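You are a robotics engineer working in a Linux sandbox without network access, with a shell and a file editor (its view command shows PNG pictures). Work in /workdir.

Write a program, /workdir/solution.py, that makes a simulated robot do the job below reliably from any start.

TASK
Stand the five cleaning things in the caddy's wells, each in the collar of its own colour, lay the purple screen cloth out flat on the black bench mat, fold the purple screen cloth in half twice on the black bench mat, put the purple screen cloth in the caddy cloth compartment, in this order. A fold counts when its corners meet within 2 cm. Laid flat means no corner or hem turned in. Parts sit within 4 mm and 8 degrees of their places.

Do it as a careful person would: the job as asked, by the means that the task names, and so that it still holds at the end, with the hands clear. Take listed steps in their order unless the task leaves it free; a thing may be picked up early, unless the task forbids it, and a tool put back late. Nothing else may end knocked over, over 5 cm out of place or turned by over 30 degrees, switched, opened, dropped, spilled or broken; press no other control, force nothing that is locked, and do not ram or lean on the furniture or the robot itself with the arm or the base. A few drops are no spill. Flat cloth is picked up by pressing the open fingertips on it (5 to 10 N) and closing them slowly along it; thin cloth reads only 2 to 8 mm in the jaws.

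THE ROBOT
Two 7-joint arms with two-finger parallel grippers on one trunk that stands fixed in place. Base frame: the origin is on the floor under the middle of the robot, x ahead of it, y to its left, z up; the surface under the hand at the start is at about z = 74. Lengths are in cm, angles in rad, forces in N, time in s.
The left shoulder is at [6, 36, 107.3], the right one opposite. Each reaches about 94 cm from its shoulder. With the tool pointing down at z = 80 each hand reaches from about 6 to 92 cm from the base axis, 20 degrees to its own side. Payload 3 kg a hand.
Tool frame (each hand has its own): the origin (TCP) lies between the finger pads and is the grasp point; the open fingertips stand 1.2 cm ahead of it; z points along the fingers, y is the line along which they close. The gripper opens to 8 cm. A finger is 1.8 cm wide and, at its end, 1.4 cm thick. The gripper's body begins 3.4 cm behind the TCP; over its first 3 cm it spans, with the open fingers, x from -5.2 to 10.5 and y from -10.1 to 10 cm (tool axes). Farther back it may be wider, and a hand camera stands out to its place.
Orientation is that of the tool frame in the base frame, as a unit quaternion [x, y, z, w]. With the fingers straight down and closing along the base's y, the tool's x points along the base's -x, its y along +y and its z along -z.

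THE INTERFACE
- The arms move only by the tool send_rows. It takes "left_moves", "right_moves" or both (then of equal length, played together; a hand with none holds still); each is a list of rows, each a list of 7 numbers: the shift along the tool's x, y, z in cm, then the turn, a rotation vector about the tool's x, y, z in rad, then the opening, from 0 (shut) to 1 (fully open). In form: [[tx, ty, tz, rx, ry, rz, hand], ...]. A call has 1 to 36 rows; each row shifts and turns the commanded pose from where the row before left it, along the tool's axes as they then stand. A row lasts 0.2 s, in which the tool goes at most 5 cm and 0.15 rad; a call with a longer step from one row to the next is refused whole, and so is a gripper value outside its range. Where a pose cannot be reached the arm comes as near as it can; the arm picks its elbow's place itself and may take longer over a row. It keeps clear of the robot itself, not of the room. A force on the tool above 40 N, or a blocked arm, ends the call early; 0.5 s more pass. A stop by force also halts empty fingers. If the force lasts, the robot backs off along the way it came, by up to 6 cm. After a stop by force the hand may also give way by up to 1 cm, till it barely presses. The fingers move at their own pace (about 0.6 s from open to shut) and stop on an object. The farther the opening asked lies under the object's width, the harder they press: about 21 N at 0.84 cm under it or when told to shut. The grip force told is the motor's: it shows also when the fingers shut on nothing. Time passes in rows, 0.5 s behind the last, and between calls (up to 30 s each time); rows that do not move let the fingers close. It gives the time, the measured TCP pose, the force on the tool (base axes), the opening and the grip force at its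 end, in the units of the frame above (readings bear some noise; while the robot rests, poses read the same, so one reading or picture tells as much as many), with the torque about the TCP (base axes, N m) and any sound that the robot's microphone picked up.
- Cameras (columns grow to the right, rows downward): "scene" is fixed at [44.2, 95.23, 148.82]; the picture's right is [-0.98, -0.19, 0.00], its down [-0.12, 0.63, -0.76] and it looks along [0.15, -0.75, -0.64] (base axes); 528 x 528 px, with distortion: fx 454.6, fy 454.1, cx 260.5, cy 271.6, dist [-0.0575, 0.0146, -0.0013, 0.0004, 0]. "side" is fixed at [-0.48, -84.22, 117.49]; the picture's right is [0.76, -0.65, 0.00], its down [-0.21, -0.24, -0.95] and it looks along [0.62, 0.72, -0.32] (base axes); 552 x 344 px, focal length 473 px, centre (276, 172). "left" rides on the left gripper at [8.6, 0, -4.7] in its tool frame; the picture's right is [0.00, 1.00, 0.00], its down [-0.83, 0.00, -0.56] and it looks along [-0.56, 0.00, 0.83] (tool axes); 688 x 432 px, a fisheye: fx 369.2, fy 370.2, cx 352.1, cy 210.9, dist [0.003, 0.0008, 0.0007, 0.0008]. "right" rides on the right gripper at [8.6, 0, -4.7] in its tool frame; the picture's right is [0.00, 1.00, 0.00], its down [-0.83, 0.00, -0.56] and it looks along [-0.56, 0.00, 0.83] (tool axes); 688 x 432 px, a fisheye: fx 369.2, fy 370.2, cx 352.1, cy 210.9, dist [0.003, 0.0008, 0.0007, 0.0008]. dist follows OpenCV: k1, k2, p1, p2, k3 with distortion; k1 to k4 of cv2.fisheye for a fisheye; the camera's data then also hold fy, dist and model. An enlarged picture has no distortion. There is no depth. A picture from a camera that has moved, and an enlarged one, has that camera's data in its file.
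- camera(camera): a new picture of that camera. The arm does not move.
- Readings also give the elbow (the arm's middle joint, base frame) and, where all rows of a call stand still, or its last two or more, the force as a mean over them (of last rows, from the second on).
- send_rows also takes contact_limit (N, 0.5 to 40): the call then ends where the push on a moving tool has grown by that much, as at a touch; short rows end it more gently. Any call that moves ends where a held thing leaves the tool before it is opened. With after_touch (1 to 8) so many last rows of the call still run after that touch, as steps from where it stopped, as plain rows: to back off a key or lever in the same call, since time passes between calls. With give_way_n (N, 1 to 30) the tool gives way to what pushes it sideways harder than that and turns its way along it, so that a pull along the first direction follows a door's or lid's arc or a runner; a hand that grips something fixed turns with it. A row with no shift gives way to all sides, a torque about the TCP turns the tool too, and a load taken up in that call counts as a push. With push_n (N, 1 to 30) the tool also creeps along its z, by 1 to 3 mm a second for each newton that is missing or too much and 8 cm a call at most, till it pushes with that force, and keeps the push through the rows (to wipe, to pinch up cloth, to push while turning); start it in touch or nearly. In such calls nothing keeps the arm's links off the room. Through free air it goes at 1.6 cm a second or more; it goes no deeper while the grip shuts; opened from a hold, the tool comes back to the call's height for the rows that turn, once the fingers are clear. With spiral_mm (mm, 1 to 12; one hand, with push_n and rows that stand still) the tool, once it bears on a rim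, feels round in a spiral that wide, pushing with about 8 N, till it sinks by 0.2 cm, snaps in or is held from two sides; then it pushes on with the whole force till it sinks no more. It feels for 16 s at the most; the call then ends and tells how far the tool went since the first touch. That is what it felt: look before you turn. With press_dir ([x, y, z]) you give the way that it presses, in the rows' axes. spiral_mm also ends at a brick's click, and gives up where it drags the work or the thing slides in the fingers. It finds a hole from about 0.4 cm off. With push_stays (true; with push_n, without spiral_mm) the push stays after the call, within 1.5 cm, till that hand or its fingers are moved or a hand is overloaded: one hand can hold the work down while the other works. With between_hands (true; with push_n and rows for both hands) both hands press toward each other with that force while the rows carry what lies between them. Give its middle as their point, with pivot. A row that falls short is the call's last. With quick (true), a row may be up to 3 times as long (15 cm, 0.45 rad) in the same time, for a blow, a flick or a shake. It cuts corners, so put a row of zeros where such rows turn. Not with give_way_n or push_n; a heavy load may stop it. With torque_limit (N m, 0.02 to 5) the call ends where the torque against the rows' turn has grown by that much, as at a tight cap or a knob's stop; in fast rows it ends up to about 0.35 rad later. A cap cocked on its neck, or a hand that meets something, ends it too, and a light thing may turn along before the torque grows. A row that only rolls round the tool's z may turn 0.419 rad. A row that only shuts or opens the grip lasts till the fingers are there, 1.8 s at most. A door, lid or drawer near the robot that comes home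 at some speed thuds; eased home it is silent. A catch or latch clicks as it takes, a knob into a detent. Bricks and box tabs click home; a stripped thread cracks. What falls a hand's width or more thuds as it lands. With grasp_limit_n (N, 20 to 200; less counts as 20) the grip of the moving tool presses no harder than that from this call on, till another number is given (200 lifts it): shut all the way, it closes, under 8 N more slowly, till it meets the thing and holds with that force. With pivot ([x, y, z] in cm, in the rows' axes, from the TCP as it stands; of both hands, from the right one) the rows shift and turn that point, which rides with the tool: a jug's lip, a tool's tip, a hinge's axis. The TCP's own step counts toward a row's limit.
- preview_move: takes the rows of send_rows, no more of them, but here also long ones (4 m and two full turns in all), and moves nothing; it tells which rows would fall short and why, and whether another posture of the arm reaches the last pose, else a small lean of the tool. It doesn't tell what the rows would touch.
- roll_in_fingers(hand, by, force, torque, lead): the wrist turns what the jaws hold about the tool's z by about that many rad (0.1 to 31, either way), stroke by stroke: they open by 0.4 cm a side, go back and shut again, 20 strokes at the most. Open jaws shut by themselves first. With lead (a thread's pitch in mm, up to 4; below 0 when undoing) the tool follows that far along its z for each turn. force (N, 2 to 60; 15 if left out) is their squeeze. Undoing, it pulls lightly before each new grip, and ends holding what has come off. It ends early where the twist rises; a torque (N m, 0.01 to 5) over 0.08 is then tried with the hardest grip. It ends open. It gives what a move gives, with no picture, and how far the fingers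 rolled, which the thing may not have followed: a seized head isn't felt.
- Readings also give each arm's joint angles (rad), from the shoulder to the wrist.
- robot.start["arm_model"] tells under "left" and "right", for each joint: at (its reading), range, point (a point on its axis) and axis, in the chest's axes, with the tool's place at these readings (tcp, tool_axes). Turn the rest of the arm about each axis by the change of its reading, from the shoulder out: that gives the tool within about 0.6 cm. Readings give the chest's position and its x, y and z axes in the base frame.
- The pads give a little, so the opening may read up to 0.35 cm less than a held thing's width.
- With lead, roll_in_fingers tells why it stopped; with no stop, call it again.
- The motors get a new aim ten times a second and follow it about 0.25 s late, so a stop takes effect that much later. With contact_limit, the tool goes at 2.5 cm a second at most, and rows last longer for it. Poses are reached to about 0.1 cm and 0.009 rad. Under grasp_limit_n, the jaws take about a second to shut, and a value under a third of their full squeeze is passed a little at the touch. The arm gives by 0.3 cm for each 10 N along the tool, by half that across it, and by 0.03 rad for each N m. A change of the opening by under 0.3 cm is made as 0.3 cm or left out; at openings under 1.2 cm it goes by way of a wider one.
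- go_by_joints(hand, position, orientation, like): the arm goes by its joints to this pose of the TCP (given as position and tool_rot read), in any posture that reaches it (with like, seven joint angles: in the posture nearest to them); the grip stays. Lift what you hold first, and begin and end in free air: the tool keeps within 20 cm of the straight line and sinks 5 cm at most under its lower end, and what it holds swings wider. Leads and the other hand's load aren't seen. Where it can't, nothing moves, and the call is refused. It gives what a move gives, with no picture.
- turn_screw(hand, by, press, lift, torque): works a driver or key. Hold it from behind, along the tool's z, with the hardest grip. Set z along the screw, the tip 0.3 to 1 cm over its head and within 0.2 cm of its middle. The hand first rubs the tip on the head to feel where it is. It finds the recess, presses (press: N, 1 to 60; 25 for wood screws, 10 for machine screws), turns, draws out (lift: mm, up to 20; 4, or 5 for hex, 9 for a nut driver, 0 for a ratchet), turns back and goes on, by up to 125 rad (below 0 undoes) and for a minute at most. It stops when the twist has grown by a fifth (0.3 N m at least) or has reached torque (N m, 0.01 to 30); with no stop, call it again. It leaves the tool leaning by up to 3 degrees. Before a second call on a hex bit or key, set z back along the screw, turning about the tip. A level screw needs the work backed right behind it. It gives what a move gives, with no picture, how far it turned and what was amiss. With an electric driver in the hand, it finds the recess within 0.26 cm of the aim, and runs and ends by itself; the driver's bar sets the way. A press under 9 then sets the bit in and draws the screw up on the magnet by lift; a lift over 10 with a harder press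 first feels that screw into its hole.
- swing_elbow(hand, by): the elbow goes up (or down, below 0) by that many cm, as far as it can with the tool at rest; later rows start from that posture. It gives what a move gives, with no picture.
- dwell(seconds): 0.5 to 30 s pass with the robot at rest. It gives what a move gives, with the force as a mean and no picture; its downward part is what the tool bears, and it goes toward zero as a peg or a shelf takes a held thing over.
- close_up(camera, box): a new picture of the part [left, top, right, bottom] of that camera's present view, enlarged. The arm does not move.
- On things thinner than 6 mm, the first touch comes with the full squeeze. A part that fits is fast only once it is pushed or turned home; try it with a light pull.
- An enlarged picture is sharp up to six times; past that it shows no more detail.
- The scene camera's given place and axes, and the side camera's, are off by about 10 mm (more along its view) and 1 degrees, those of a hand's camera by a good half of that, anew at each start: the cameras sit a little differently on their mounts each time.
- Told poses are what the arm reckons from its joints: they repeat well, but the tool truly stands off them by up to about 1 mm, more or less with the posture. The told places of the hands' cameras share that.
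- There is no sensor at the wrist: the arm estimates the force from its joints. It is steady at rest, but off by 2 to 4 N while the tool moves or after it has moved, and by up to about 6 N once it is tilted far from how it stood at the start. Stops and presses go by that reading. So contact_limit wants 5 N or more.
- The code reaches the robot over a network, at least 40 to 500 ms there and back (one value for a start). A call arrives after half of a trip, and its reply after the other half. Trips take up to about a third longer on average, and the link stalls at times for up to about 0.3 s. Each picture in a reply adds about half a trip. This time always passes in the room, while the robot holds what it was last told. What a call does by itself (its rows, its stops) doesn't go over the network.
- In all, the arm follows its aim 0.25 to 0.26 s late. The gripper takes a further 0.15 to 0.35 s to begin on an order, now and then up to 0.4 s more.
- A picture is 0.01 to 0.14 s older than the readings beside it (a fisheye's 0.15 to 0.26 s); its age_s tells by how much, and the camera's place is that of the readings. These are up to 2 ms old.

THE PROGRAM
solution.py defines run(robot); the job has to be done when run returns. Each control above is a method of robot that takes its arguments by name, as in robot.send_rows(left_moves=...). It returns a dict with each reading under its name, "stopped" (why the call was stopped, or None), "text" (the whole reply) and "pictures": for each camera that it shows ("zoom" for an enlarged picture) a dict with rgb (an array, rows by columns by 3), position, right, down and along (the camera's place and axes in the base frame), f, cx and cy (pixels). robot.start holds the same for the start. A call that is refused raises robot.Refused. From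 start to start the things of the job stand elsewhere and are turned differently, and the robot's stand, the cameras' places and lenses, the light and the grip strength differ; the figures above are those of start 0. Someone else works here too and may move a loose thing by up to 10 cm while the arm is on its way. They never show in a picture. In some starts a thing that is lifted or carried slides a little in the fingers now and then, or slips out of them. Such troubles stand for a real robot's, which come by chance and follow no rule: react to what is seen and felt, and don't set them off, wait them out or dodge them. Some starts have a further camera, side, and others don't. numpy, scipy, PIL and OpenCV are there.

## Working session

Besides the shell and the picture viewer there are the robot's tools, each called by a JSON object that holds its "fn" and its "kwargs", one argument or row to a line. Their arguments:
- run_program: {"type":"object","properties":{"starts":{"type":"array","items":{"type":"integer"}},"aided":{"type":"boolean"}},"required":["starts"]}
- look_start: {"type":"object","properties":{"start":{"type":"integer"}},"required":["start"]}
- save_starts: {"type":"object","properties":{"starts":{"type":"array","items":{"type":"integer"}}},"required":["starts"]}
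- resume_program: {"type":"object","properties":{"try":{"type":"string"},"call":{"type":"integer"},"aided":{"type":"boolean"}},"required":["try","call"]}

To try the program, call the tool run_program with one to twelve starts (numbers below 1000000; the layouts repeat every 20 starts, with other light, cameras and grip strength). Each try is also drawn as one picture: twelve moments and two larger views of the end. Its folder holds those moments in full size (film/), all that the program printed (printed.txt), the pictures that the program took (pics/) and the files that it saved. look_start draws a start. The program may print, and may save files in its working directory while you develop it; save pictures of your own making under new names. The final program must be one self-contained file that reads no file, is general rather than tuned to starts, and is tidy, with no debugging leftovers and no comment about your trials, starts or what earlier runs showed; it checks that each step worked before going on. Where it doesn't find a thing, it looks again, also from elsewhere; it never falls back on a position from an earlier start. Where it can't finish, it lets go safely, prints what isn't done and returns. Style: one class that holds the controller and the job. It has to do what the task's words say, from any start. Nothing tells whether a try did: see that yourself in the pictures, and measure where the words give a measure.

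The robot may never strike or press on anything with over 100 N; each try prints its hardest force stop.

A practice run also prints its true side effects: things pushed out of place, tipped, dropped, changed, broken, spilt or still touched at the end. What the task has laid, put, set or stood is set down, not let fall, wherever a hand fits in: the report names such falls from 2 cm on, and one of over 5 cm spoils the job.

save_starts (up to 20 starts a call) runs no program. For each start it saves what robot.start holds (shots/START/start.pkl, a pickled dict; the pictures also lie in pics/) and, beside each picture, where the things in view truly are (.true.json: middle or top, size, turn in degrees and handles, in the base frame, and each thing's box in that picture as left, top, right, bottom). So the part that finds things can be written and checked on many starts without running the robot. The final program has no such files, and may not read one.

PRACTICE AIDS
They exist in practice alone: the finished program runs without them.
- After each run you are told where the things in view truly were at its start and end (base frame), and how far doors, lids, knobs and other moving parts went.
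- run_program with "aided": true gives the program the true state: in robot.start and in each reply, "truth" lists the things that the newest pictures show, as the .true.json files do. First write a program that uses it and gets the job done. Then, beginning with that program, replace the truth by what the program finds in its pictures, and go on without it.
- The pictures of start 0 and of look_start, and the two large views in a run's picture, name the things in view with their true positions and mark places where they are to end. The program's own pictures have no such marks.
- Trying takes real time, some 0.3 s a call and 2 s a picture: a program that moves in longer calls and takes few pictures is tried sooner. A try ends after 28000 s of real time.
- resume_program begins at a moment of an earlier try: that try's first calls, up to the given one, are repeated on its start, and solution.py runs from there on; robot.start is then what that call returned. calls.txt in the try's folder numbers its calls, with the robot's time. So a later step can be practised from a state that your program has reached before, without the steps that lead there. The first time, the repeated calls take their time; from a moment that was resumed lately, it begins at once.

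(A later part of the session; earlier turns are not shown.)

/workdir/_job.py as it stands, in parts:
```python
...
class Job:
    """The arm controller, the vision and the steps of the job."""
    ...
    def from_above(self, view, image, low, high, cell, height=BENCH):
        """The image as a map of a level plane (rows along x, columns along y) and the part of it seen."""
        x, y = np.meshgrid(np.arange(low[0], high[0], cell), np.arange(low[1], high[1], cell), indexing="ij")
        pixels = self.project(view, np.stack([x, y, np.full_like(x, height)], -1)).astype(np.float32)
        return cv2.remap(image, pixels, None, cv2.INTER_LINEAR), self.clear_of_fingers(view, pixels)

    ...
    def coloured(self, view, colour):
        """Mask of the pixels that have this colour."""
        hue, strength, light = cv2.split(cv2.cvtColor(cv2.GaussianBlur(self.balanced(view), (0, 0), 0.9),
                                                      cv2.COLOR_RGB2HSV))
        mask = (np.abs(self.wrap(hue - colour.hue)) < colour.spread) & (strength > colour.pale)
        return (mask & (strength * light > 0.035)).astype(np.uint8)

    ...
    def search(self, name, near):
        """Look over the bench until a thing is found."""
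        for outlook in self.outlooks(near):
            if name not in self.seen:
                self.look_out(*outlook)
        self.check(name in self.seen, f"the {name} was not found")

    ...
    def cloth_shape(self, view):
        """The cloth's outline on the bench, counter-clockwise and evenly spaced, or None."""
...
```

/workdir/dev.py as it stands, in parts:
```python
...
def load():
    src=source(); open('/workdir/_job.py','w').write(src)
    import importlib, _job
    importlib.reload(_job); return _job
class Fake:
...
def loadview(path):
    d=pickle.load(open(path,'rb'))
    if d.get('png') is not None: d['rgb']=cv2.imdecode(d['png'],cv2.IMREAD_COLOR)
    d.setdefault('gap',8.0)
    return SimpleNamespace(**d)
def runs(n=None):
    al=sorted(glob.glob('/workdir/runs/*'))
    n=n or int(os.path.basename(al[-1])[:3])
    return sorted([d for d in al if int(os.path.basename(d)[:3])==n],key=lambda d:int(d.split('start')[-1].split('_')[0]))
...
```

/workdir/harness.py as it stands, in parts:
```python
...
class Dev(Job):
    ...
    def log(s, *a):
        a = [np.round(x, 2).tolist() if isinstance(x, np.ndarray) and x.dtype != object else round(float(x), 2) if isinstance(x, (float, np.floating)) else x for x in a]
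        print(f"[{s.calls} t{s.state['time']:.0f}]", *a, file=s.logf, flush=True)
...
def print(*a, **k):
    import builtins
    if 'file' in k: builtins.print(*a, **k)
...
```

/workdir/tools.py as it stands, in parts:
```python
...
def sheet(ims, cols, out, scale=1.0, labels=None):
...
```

```bash
cd /workdir; cat src/00_head.py src/20_motion.py
```

```text
"""Stock the screen-care caddy: five things into their wells, then spread, fold and stow the cloth."""
import re
from types import SimpleNamespace

import cv2
import numpy as np
from scipy import ndimage
from scipy.optimize import least_squares
from scipy.spatial.distance import cdist
from scipy.spatial.transform import Rotation

HANDS = ("left", "right")
SIDE = {"left": 1.0, "right": -1.0}
UP = np.array([0.0, 0.0, 1.0])
BENCH = 74.0                      # height of the bench top
TIP = 1.2                         # fingertips ahead of the TCP
MAT = np.array([45.5, 58.0])      # depth and width of the bench mat
FRONT = 25.5                      # from the mat's middle to the bench's front edge
WALL = 31.5                       # from the mat's middle to the wall behind the bench
EDGES = ((0, -1), (0, 1), (1, -1), (1, 1))

COLLAR_TOP = 77.1
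WELL_FLOOR = 74.5
WELL_ROW = 9.85                   # from the caddy's middle to its row of wells
CADDY = np.array([25.6, 20.0])
COMPARTMENT = -2.6                # from the caddy's middle to that of its cloth compartment

# The five things, in the order in which the hand still fits in between them. hue and spread are
# in degrees; shape lists (height, radius) from the foot up and is coloured up to `painted`, above
# which it is light (cap 1) or dark (cap -1); grip is the height at which the left hand, which has to
# fit in between the wells, and the right hand hold the thing, and width its width there; well is the
# place of its well along the row and collar the collar's radius.
THINGS = {
    "green polish jar": SimpleNamespace(
        hue=142, spread=45, pale=0.2, shape=[(0, 1.88), (4.3, 1.88), (5.8, 1.9)],
        heel=0.2, label=(1.6, 3.9), painted=4.4, cap=1, grip=(5.0, 4.0), width=3.8, well=-0.17, collar=2.06),
    "yellow swab tube": SimpleNamespace(
        hue=43, spread=11, pale=0.42, shape=[(0, 1.13), (6.9, 1.13), (8.0, 1.15)],
        heel=0.17, label=(3.5, 5.7), painted=6.8, cap=1, grip=(7.4, 6.0), width=2.3, well=-4.23, collar=1.36),
    "red screen brush": SimpleNamespace(
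        hue=1, spread=10, pale=0.42, shape=[(0, 0.92), (5.3, 0.92), (5.6, 0.82), (6.6, 0.82), (8.0, 1.05), (9.0, 0.5)],
        heel=0.17, label=(0, 0), painted=5.68, cap=1, grip=(7.7, 7.7), width=2.1, well=3.61, collar=1.16),
    "orange dust blower": SimpleNamespace(
        hue=19, spread=8, pale=0.45,
        shape=[(0, 1.32), (3.5, 1.32), (4.6, 1.69), (6.2, 1.69), (7.7, 0.6), (7.75, 0.48), (10.4, 0.22)],
        heel=0.17, label=(0, 0), painted=7.7, cap=-1, grip=(9.2, 9.2), width=0.9, well=-7.76, collar=1.6),
    "blue screen spray": SimpleNamespace(
        hue=221, spread=11, pale=0.45,
        shape=[(0, 1.58), (7.5, 1.58), (8.5, 0.97), (9.7, 0.95), (9.75, 0.63), (11.0, 0.63)],
        heel=0.17, label=(3.2, 5.5), painted=8.47, cap=1, grip=(9.8, 9.8), width=1.9, well=7.39, collar=1.8),
}
CLOTH = 31.4                      # side of the square cloth
CELL = 0.2                        # of the maps of the cloth
CLOTH_STEPS = ("lay the cloth out flat", "fold it in half", "fold it in half again", "put it in its compartment")
PURPLE = SimpleNamespace(hue=279, spread=28, pale=0.2)

# Points inside a gripper's body, its camera and its wrist, in the tool's axes.
HAND_BODY = np.array([[x, y, z] for x in (-2, 2) for y in np.linspace(-8.5, 8.5, 6) for z in (-5, -9)]
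                     + [[8.6, 0, -5], [6, 0, -9], [-5, 0, -12], [2, 0, -14], [-2, 0, -19], [2, 0, -19]], float)

Unfinished = RuntimeError           # raised where a step cannot be completed


class Job:
    """The arm controller, the vision and the steps of the job."""

    def __init__(self, robot):
        self.robot = robot
        self.state = dict(robot.start)
        self.shoulder = {h: np.add(self.state["chest position"], self.state["arm_model"][h]["point"][0]) for h in HANDS}
        self.opening = {h: min(1.0, self.state[h + "_grip_width"] / 8) for h in HANDS}
        self.drift = {h: 0.0 for h in HANDS}
        self.mount = {h: np.zeros(6) for h in HANDS}
        self.balance = {h: np.ones(3) for h in HANDS}
        self.mat = None
        self.caddy = None
        self.seen = {}
        self.last_place = {}
        self.misses = 0
        self.held = None
        self.stocked = []
        self.stage = 0
        self.ways = []
        self.cloth_place = None
        self.heap = np.zeros((0, 3))

    # ------------------------------------------------------------------ arms

    def call(self, name, **arguments):
        try:
            reply = getattr(self.robot, name)(**arguments)
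        except self.robot.Refused as refusal:
            raise Unfinished(f"the robot refused a call ({refusal})") from refusal
        self.state.update(reply)
        return reply

    def position(self, hand):
        return np.array(self.state[hand + "_position"], float)

    def orientation(self, hand):
        return Rotation.from_quat(self.state[hand + "_tool_rot"]).as_matrix()

    def width(self, hand):
        return float(self.state[hand + "_grip_width"])

    def force(self, hand):
        return np.array(self.state[hand + "_wrist_force"], float)

    def azimuth(self, hand, position):
        return self.bearing(np.asarray(position)[:2] - self.shoulder[hand][:2])

    def stance(self, hand):
        """The tool's (yaw, pitch, roll), with the yaw counted as far as the wrist is wound."""
        axes = self.orientation(hand) @ np.diag([-1.0, 1.0, -1.0])
        yaw, pitch, roll = Rotation.from_matrix(axes).as_euler("ZYX", degrees=True)
        wound = self.azimuth(hand, self.position(hand)) + SIDE[hand] * np.degrees(self.state[hand + "_joint angles"][6])
        return np.array([wound + self.wrap(yaw - wound), -pitch, roll])

    def easy_yaw(self, hand, position, yaw, period=360.0):
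        """The yaw, counted in whole periods, that is nearest to the middle of the wrist's range."""
        middle = self.azimuth(hand, position) - SIDE[hand] * 45
        return middle + self.wrap(yaw - middle, period)

    def reaches(self, hand, position, stance, margin=0.0):
        """Whether the arm is long enough for this pose and its wrist turns that far."""
        along = self.tool(*stance)[:, 2]
        flange = np.asarray(position) - 20.7 * along - self.shoulder[hand]
        ahead = flange @ along
        stretch = np.hypot(ahead, np.linalg.norm(flange - ahead * along) - 8.8)
        wound = SIDE[hand] * (stance[0] - self.azimuth(hand, position))
        return 23.3 < stretch < 70.6 - margin and -195 < wound < 105

    def track(self, step, turn, paths):
        """Each hand's (position, stance, opening) row by row along waypoints of that form, from where it is.
        None, or an item left out, keeps the former value."""
        tracks = {h: [(self.position(h), self.stance(h), self.opening[h])] for h in HANDS}
        for k in range(max(len(path) for path in paths.values())):
            now, goal, count = {h: tracks[h][-1] for h in HANDS}, {}, 1
            for h in HANDS:
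                path = paths.get(h, [(None,)])
                position, stance, opening = (*path[min(k, len(path) - 1)], None, None)[:3]
                goal[h] = (now[h][0] if position is None else np.array(position, float),
                           now[h][1] if stance is None else np.array([*stance, 0.0, 0.0][:3]),
                           now[h][2] if opening is None else float(np.clip(opening, 0, 1)))
                swing = np.abs(goal[h][1] - now[h][1])
                needed = max(np.linalg.norm(goal[h][0] - now[h][0]) / step, np.hypot(swing[1], swing[0] + swing[2]) / turn)
                count = max(count, int(np.ceil(needed - 1e-6)))
            for h in HANDS:
                positions, stances = (np.linspace(now[h][i], goal[h][i], count + 1)[1:] for i in (0, 1))
                tracks[h] += [(position, stance, goal[h][2]) for position, stance in zip(positions, stances)]
        return tracks

    def move(self, step=3.8, turn=7.0, rest=0, options=None, **paths):
        """Lead one or both hands through waypoints; returns why the arm stopped early, or None."""
        tracks = {h: [(position, self.tool(*stance), opening) for position, stance, opening in track + track[-1:] * rest]
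                  for h, track in self.track(step, turn, paths).items()}
        gaps = [cdist(*(position + HAND_BODY @ axes.T for position, axes, _ in poses)).min() for poses in zip(*tracks.values())]
        self.check(min(gaps) > min(6.0, gaps[0] - 0.3), "the hands would have met")
        done, misses = 0, 0
        while done < len(gaps) - 1:
            rows = {h: self.rows(h, tracks[h][done + 1:done + 37]) for h in paths}
            if misses > 4 or any(np.linalg.norm(r[0][:3]) > 4.95 or np.linalg.norm(r[0][3:6]) > 0.149 for r in rows.values()):
                return "out of reach"
            if self.send(rows, **(options or {})):
                return self.state["stopped"]
            short = re.search(r"out of reach.*?row (\d+)", self.state["text"])
            done, misses = done + (int(short[1]) if short else 36), misses + bool(short)
        for hand in [] if options else paths:
            self.raise_elbow(hand)
        return None

    def rows(self, hand, poses):
        """The rows that take a hand from where it is through poses (position, axes, opening)."""
        starts = [(self.position(hand), self.orientation(hand)), *poses]
        return [[*((position - start[0]) @ start[1]).tolist(), *Rotation.from_matrix(start[1].T @ axes).as_rotvec().tolist(), opening]
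                for start, (position, axes, opening) in zip(starts, poses)]

    def send(self, rows, **options):
        """Play rows for one or both hands; returns why they were stopped, or None."""
        self.opening.update({h: r[-1][6] for h, r in rows.items()})
        return self.call("send_rows", **{h + "_moves": r for h, r in rows.items()}, **options)["stopped"]

    def go(self, hand, position, stance=None, opening=None, **how):
        return self.move(**{hand: [(position, stance, opening)]}, **how)

    def arrived(self, hand, position, stance, within):
        off = Rotation.from_matrix(self.orientation(hand).T @ self.tool(*stance)).magnitude()
        return np.linalg.norm(self.position(hand) - position) < within and off < 0.005 + within / 10

    def settle(self, hand, position, stance):
        """Close the last millimetres to a pose; returns whether the arm got there."""
        for _ in range(3):
            if not self.arrived(hand, position, stance, 0.07):
                self.go(hand, position, stance, step=1.0)
        return self.arrived(hand, position, stance, 0.2)

    def travel(self, hand, position, stance, opening=None, level=92.0):
        """Go to a pose by a way that stays above everything on the bench."""
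        here = self.position(hand)
        level = max(min(here[2], position[2]), min(level, max(here[2], position[2])), 89.0)
        path = [(self.at_height(here, level),)] if here[2] < level - 0.5 else []
        path += [(self.at_height(position, max(level, position[2])), stance, opening)]
        path += [(position,)] if position[2] < level - 1e-6 else []
        return self.move(rest=1, **{hand: path})

    def repose(self, name, **arguments):
        """Ask for a change of posture, which the robot may refuse; returns whether it was made."""
        try:
            return not self.call(name, **arguments)["stopped"]
        except Unfinished:
            return False

    def raise_elbow(self, hand):
        """Swing the elbow back up where it has drifted aside."""
        drift = abs(self.state[hand + "_joint angles"][2])
        if drift > max(0.5, self.drift[hand] + 0.25) and self.position(hand)[2] > 77.0:
            self.repose("swing_elbow", hand=hand, by=10.0)
            self.drift[hand] = abs(self.state[hand + "_joint angles"][2])
        self.drift[hand] = min(self.drift[hand], drift)

    def twist(self, hand):
        """How far the upper arm or the forearm is rolled out of the arm's plain posture."""
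        angles = np.abs(self.state[hand + "_joint angles"])
        return max(angles[2], 0.7 * angles[4])

    def park(self, hand, opening=1.0):
        """Take a hand up and aside, and give its arm the plain posture."""
        place = np.array([max(self.mat[0] - 22, 42), SIDE[hand] * 40, 104.0])
        if np.linalg.norm(self.position(hand) - place) > 2:
            self.travel(hand, place, (0, 0), opening)
        if self.twist(hand) > 0.35:
            self.repose("go_by_joints", hand=hand, position=place.tolist(), orientation=[0.0, 1.0, 0.0, 0.0],
                        like=[0.0, -0.35, 0.0, 2.5, 0.0, 1.0, 0.0])

    def use(self, hand):
        """Get an empty hand ready for work, with the other one out of its way."""
        self.park(HANDS[hand == "left"])
        if self.twist(hand) > 1.1:
            self.park(hand)
```

```bash
cd /workdir; cat > f2.py <<'EOF'
import sys,re
from dev import runs
for n in map(int,sys.argv[1].split(',')):
  for d in runs(n):
    try: L=open(d+'/log.txt').read().split('\n')
    except: continue
    s=d.split('start')[-1]
    ev=None
    for l in L:
        if 'LAY4 strip' in l:
            if ev: print(ev)
            ev=f"{n}/{s:4} L{int(s)%20:2} {l.split(']')[0][1:]:10}"; box=0
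        elif ev is None: continue
        elif 'HEMS' in l: ev+=' b'+l.split('bare ')[1]
        elif 'pinch ok' in l or 'pinch FAILED' in l:
            t=l.split(); 
            if 'r' in t and 'l' in t: ev+=f" {'ok' if 'ok' in t else 'FAIL'} {t[t.index('l')+1]}/{t[t.index('r')+1]}"
        elif 'widths' in l: ev+=' end '+'/'.join(l.split()[3:5])
        elif 'TROUBLE' in l: ev+=' TR:'+l.split('TROUBLE')[1][:30]
        elif 'BOX' in l:
            m=re.search(r'BOX (\d).*size (\[.*?\]) fill ([\d.]+) gaps (\[.*?\]).*d \[.*, ([\d.]+)\]',l)
            if m: ev+=f" | F{m[1]} {m[2]} {m[3]} {m[4]} => {m[5]}"
            print(ev); ev=None
    if ev: print(ev)
EOF
python3 f2.py 55,57
```

```text
55/40   L 0 551 t1257  b1.76 ok 0.19/0.3 end 0.19/0.3 | F3 [17.2, 17.0] 0.91 [0.8, 0.6, 0.5, 1.0] => 2.1
55/41   L 1 250 t570   b1.84 ok 0.17/0.28 end 0.17/0.32 | F3 [16.7, 16.5] 0.94 [0.4, 0.3, 1.4, 0.5] => 1.3
55/42   L 2 330 t824   b1.92 ok 0.15/0.23 end 0.15/0.23 | F3 [16.3, 16.3] 0.95 [0.4, 0.4, 1.6, 0.7] => 1.3
55/43   L 3 254 t606   b1.28 ok 0.12/0.32 end 0.12/0.28 | F3 [16.8, 16.5] 0.93 [0.4, 0.4, 1.6, 0.3] => 1.4
55/45   L 5 285 t582   b2.08 ok 0.18/0.22 end 0.18/0.29 | F3 [17.0, 16.4] 0.94 [0.2, 0.5, 1.5, 0.3] => 1.4
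55/46   L 6 353 t766   b1.56 ok 0.16/0.23 end 0.16/0.26 | F3 [16.0, 16.4] 0.97 [0.4, 0.5, 1.1, 0.3] => 1.1
55/47   L 7 254 t554   b0.92 b1.84 ok 0.18/0.28 end 0.18/0.33 | F3 [16.6, 16.8] 0.94 [0.3, 0.4, 1.3, 0.2] => 1.4
55/48   L 8 307 t640   b0.96 b1.44 ok 0.18/0.25 end 0.18/0.29 | F3 [16.4, 16.3] 0.94 [0.3, 0.4, 1.5, 0.4] => 1.2
55/49   L 9 572 t1369  b1.36
55/50   L10 288 t629   b1.72 ok 0.2/0.29 end 0.2/0.33 | F3 [16.6, 16.6] 0.93 [0.3, 0.4, 1.0, 1.3] => 1.0
55/51   L11 304 t667   b2.0 ok 0.2/0.4 end 0.2/0.4 | F3 [16.6, 16.4] 0.95 [0.3, 0.4, 1.2, 0.5] => 1.2
57/120  L 0 384 t799   b1.0 ok 0.33/0.15 end 0.33/0.15 | F0 [19.8, 18.4] 0.78 [1.0, 2.6, 0.8, 1.5] => 8.4
57/120  L 0 496 t1092  b1.48 ok 0.18/0.3 end 0.18/0.26 | F3 [16.5, 16.0] 0.94 [0.3, 0.2, 1.3, 0.7] => 1.7
57/124  L 4 297 t634   b0.88 ok 0.35/0.26 end 0.19/0.29 | F0 [16.5, 17.3] 0.92 [0.9, 0.5, 0.5, 0.2] => 1.4
57/124  L 4 403 t897   b0.8 b0.84 b2.08 ok 0.19/0.22 end 0.19/0.26 | F3 [16.4, 16.4] 0.96 [0.4, 0.6, 0.4, 0.2] => 1.9
57/127  L 7 338 t788   b1.44 ok 0.22/0.27 end 0.22/0.27 | F3 [16.2, 16.2] 0.97 [0.2, 0.4, 0.5, 0.7] => 1.4
57/129  L 9 364 t764   b1.28 ok 0.19/0.29 end 0.19/0.42 | F3 [16.7, 16.5] 0.94 [0.1, 0.1, 0.8, 1.0] => 1.3
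57/134  L14 366 t764   b1.72 ok 0.19/0.26 end 0.19/0.28 | F3 [16.3, 16.4] 0.95 [0.2, 0.5, 1.0, 0.5] => 1.1
57/144  L 4 295 t678   b0.52 b0.48 b1.04 ok 0.2/0.34 end 0.2/0.34 | F3 [16.4, 16.4] 0.95 [0.3, 0.4, 1.1, 0.1] => 1.0
57/147  L 7 328 t779   b1.76 ok 0.16/0.27 end 0.19/0.3 | F3 [16.6, 16.5] 0.93 [0.3, 0.2, 1.2, 0.5] => 1.4
57/149  L 9 270 t624   b1.08 FAIL 0.18/0.0 TR: the folded cloth could not be | F0 [16.3, 29.6] 0.94 [1.0, 0.2, 0.2, 0.2] => 29.6
57/149  L 9 494 t1232  b1.64 ok 0.18/0.22 end 0.18/0.22 | F3 [16.1, 16.6] 0.93 [0.3, 0.8, 0.9, 0.3] => 3.9
57/154  L14 269 t573   b1.64 ok 0.18/0.26 end 0.22/0.26 | F3 [16.6, 16.2] 0.97 [0.3, 0.5, 1.2, 0.9] => 1.2
57/154  L14 407 t940   b1.24 ok 0.18/0.22 end 0.18/0.22 | F3 [16.5, 16.7] 0.94 [0.3, 0.3, 2.2, 0.9] => 1.3
57/158  L18 377 t828   b0.8 b2.56 ok 0.17/0.19 end 0.17/0.19 | F3 [16.6, 16.3] 0.92 [0.2, 0.7, 1.8, 0.1] => 4.7
```

```bash
cd /workdir; for s in 149 158 124; do echo == $s; grep -n "LAY4\|HEMS" runs/057_start$s/log.txt | cut -c1-150; done; cat tv2.py; ls runs/057_start158 | tail -30 | tr '\n' ' '
```

```text
== 149
39:[270 t624]   LAY4 strip (0.3 0.6 0.1) (0.1 31.7 0.0) (0.1 31.6 0.1) max 31.7
40:[278 t642]   HEMS lower 0.36 bare 1.08
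41:[278 t642]   LAY4 rucked (0.1 0.8 0.1) (0.1 31.5 0.0) (0.0 31.2 0.0) max 31.5
83:[494 t1232]   LAY4 strip (-0.1 -0.1 0.2) (0.0 31.2 -0.1) (-0.2 31.6 -0.1) max 31.7
84:[502 t1251]   HEMS lower 0.76 bare 1.64
85:[502 t1251]   LAY4 rucked (-0.4 1.3 0.0) (0.0 31.1 -0.2) (-0.3 30.6 -0.2) max 31.1
87:[514 t1292]   LAY4 held (1.3 -0.2 0.0) (-0.2 0.5 0.0) (-0.5 3.1 0.8) max 3.8
91:[522 t1309]   LAY4 box (1.2 -0.2 0.0) (-0.3 0.5 0.0) (-0.6 3.2 0.8) max 3.9
94:[528 t1320]   LAY4 box (1.2 -0.2 0.0) (-0.3 0.5 0.0) (-0.6 3.2 0.8) max 3.9
98:[541 t1353]   LAY4 box (0.3 0.8 0.0) (-0.3 -0.2 0.0) (-1.3 -0.2 0.6) max 2.0
== 158
60:[377 t828]   LAY4 strip (-0.2 -0.5 0.2) (-0.3 31.5 -0.4) (-0.2 31.1 -0.3) max 32.0
61:[385 t846]   HEMS lower 0.28 bare 0.8
62:[385 t846]   LAY4 rucked (-0.3 -0.2 0.2) (-0.3 31.5 -0.2) (-0.2 30.8 -0.2) max 31.7
63:[392 t862]   HEMS lower 0.04 bare 2.56
64:[392 t862]   LAY4 rucked (-0.4 0.1 0.2) (-0.3 31.5 -0.1) (-0.3 30.6 -0.2) max 31.5
67:[405 t900]   LAY4 held (-1.0 4.2 0.0) (0.0 -0.3 0.2) (1.4 0.4 0.2) max 4.6
71:[413 t916]   LAY4 box (-1.0 4.2 0.0) (0.0 -0.4 0.2) (1.4 0.3 0.2) max 4.7
74:[419 t928]   LAY4 box (-1.0 4.2 0.0) (0.0 -0.4 0.2) (1.4 0.3 0.2) max 4.7
78:[432 t960]   LAY4 box (-3.7 -1.4 0.1) (0.3 0.0 0.2) (0.0 2.4 0.3) max 5.3
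== 124
41:[297 t634]   LAY4 strip (0.1 0.1 0.1) (0.1 31.5 0.0) (0.1 31.5 0.0) max 31.5
42:[305 t651]   HEMS lower 0.32 bare 0.88
43:[305 t651]   LAY4 rucked (0.0 0.4 0.1) (-0.1 31.2 0.0) (0.1 31.5 0.0) max 31.5
45:[317 t690]   LAY4 held (0.3 0.0 0.0) (-0.1 -1.0 0.2) (-0.4 -1.1 0.1) max 1.3
49:[325 t706]   LAY4 box (0.2 0.0 0.0) (-0.2 -1.0 0.2) (-0.5 -1.2 0.0) max 1.4
64:[403 t897]   LAY4 strip (0.0 -0.5 0.1) (0.0 31.5 0.0) (0.2 30.8 0.1) max 32.0
65:[411 t914]   HEMS lower 0.04 bare 0.8
66:[411 t914]   LAY4 rucked (-0.1 -0.2 0.1) (0.0 31.5 0.0) (0.2 30.6 0.1) max 31.7
67:[419 t932]   HEMS lower 0.08 bare 0.84
68:[419 t932]   LAY4 rucked (-0.1 -0.2 0.2) (0.0 31.5 0.0) (0.2 30.6 0.1) max 31.7
69:[426 t948]   HEMS lower 0.04 bare 2.08
70:[426 t948]   LAY4 rucked (-0.1 0.1 0.1) (0.0 31.5 -0.1) (0.2 30.3 0.0) max 31.5
72:[438 t986]   LAY4 held (0.3 -0.1 0.0) (-0.3 -0.4 0.1) (-0.5 1.4 0.3) max 1.8
76:[446 t1002]   LAY4 box (0.3 -0.1 0.0) (-0.3 -0.4 0.1) (-0.5 1.5 0.2) max 1.9
79:[452 t1013]   LAY4 box (0.3 -0.1 0.0) (-0.3 -0.4 0.1) (-0.5 1.5 0.2) max 1.9
83:[465 t1045]   LAY4 box (0.1 0.2 0.0) (0.5 -0.2 0.1) (-1.1 -0.2 0.4) max 1.6
# top-down maps of views just before log lines that match a regex: tv2.py RUN regex [starts] [max] [px] [half]
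from dev import *
from tools import sheet
import re
J=load(); n=int(sys.argv[1]); rx=sys.argv[2]; A=sys.argv[3:]+['-']*4
mx=int(A[1]) if A[1]!='-' else 20; k=float(A[2]) if A[2]!='-' else 5; half=float(A[3]) if A[3]!='-' else 25
ims=[];lab=[]
for d in runs(n):
    st=d.split('start')[-1]
    if A[0]!='-' and st not in A[0].split(','): continue
    fs={int(re.match(r'v(\d+)',os.path.basename(f)).group(1)):f for f in glob.glob(d+'/v[0-9]*.pkl')}
    LL=open(d+'/log.txt').read().split('\n')
    for pl,l in zip(['']+LL,LL):
        if not (re.search(rx.split('>>')[0],pl) and re.search(rx.split('>>')[1],l) if '>>' in rx else re.search(rx,l)) or len(ims)>=mx: continue
        c0=int(l[1:].split()[0]); f=fs[max(c for c in fs if c<=c0)]
        v=loadview(f); j=J.Job(Fake(0)); j.mount,j.mat,j.balance=v.mount,v.mat,v.balance
        sh=j.cloth_shape(v)
        if not sh: continue
        c=(sh.points.min(0)+sh.points.max(0))/2
        im,seen=j.from_above(v,v.rgb,c-half,c+half,1/k,74.1); im=np.ascontiguousarray(im[::-1,::-1])
        m,_=j.from_above(v,j.coloured(v,J.PURPLE),c-half,c+half,1/k,74.1)
        m=np.percentile(im[...,2][m[::-1,::-1]>0],90); im=np.clip(im*(215/max(m,1)),0,255).astype(np.uint8)
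        P=lambda p: tuple(int(round(a)) for a in ((c+half-np.array(p[:2]))*k-1)[::-1])
        for t in v.state.get('truth',[]):
            if 'purple' in t['name']:
                for p in t['own_corners']: cv2.circle(im,P(p),4,(0,255,0) if p[2]<75 else (255,255,0),1)
        mm=re.search(r'trailing \[([-\d.]+), ([-\d.]+)\]',l)
        if mm: cv2.drawMarker(im,P([float(mm.group(1)),float(mm.group(2))]),(255,0,0),0,8,1)
        cv2.drawMarker(im,P(v.state['right_position']),(0,255,255),1,8,1)
        ims.append(im); lab.append(f'{st} {c0}')
sheet(ims,max(1,min(len(ims),int(1500/(2*half*k)))),'v/a.png',1.0,lab)
v216_right.pkl v219_right.pkl v224_right.pkl v230_left.pkl v233_left.pkl v238_left.pkl v246_left.pkl v249_right.pkl v259_right.pkl v261_right.pkl v272_left.pkl v274_left.pkl v289_left.pkl v291_left.pkl v302_left.pkl v310_right.pkl v321_right.pkl v323_right.pkl v330_left.pkl v342_left.pkl v349_right.pkl v361_right.pkl v377_right.pkl v385_right.pkl v392_right.pkl v413_right.pkl v417_left.pkl v419_left.pkl v432_left.pkl v434_left.pkl 
```

```bash
cd /workdir; cat > pk.py <<'EOF'
# packets on the mat: top-down maps, contrast stretched
from dev import *
from tools import sheet
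import re
J=load(); ims=[];lab=[]; k=14; half=10.5
for n in map(int,sys.argv[1].split(',')):
  for d in runs(n):
    st=d.split('start')[-1]
    fs={int(re.match(r'v(\d+)',os.path.basename(f)).group(1)):f for f in glob.glob(d+'/v[0-9]*.pkl')}
    LL=open(d+'/log.txt').read().split('\n'); want=False
    for l in LL:
        if 'FOLD_AGAIN done' in l: want=True
        if want and 'BOX' in l:
            want=False
            c0=int(l[1:].split()[0]); v=loadview(fs[max(c for c in fs if c<=c0)])
            j=J.Job(Fake(0)); j.mount,j.mat,j.balance=v.mount,v.mat,v.balance
            sh=j.cloth_shape(v); c=(sh.points.min(0)+sh.points.max(0))/2
            im,seen=j.from_above(v,v.rgb,c-half,c+half,1/k,74.1); im=np.ascontiguousarray(im[::-1,::-1])
            m,_=j.from_above(v,j.coloured(v,J.PURPLE),c-half,c+half,1/k,74.1)
            m=np.percentile(im[...,2][m[::-1,::-1]>0],90); im=np.clip(im*(215/max(m,1)),0,255).astype(np.uint8)
            P=lambda p: tuple(int(round(a)) for a in ((c+half-np.array(p[:2]))*k-1)[::-1])
            for t in v.state.get('truth',[]):
                if 'purple' in t['name']:
                    for p in t['own_corners']: cv2.circle(im,P(p),3,(0,255,0),1)
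            mm=re.search(r'd \[.*, ([\d.]+)\]',l)
            ims.append(im); lab.append(f'{st} {c0} {mm and mm[1]}')
sheet(ims[:30],5,'v/a.png',1.0,lab)
EOF
python3 pk.py 57,55
```

```text
(no output)
```

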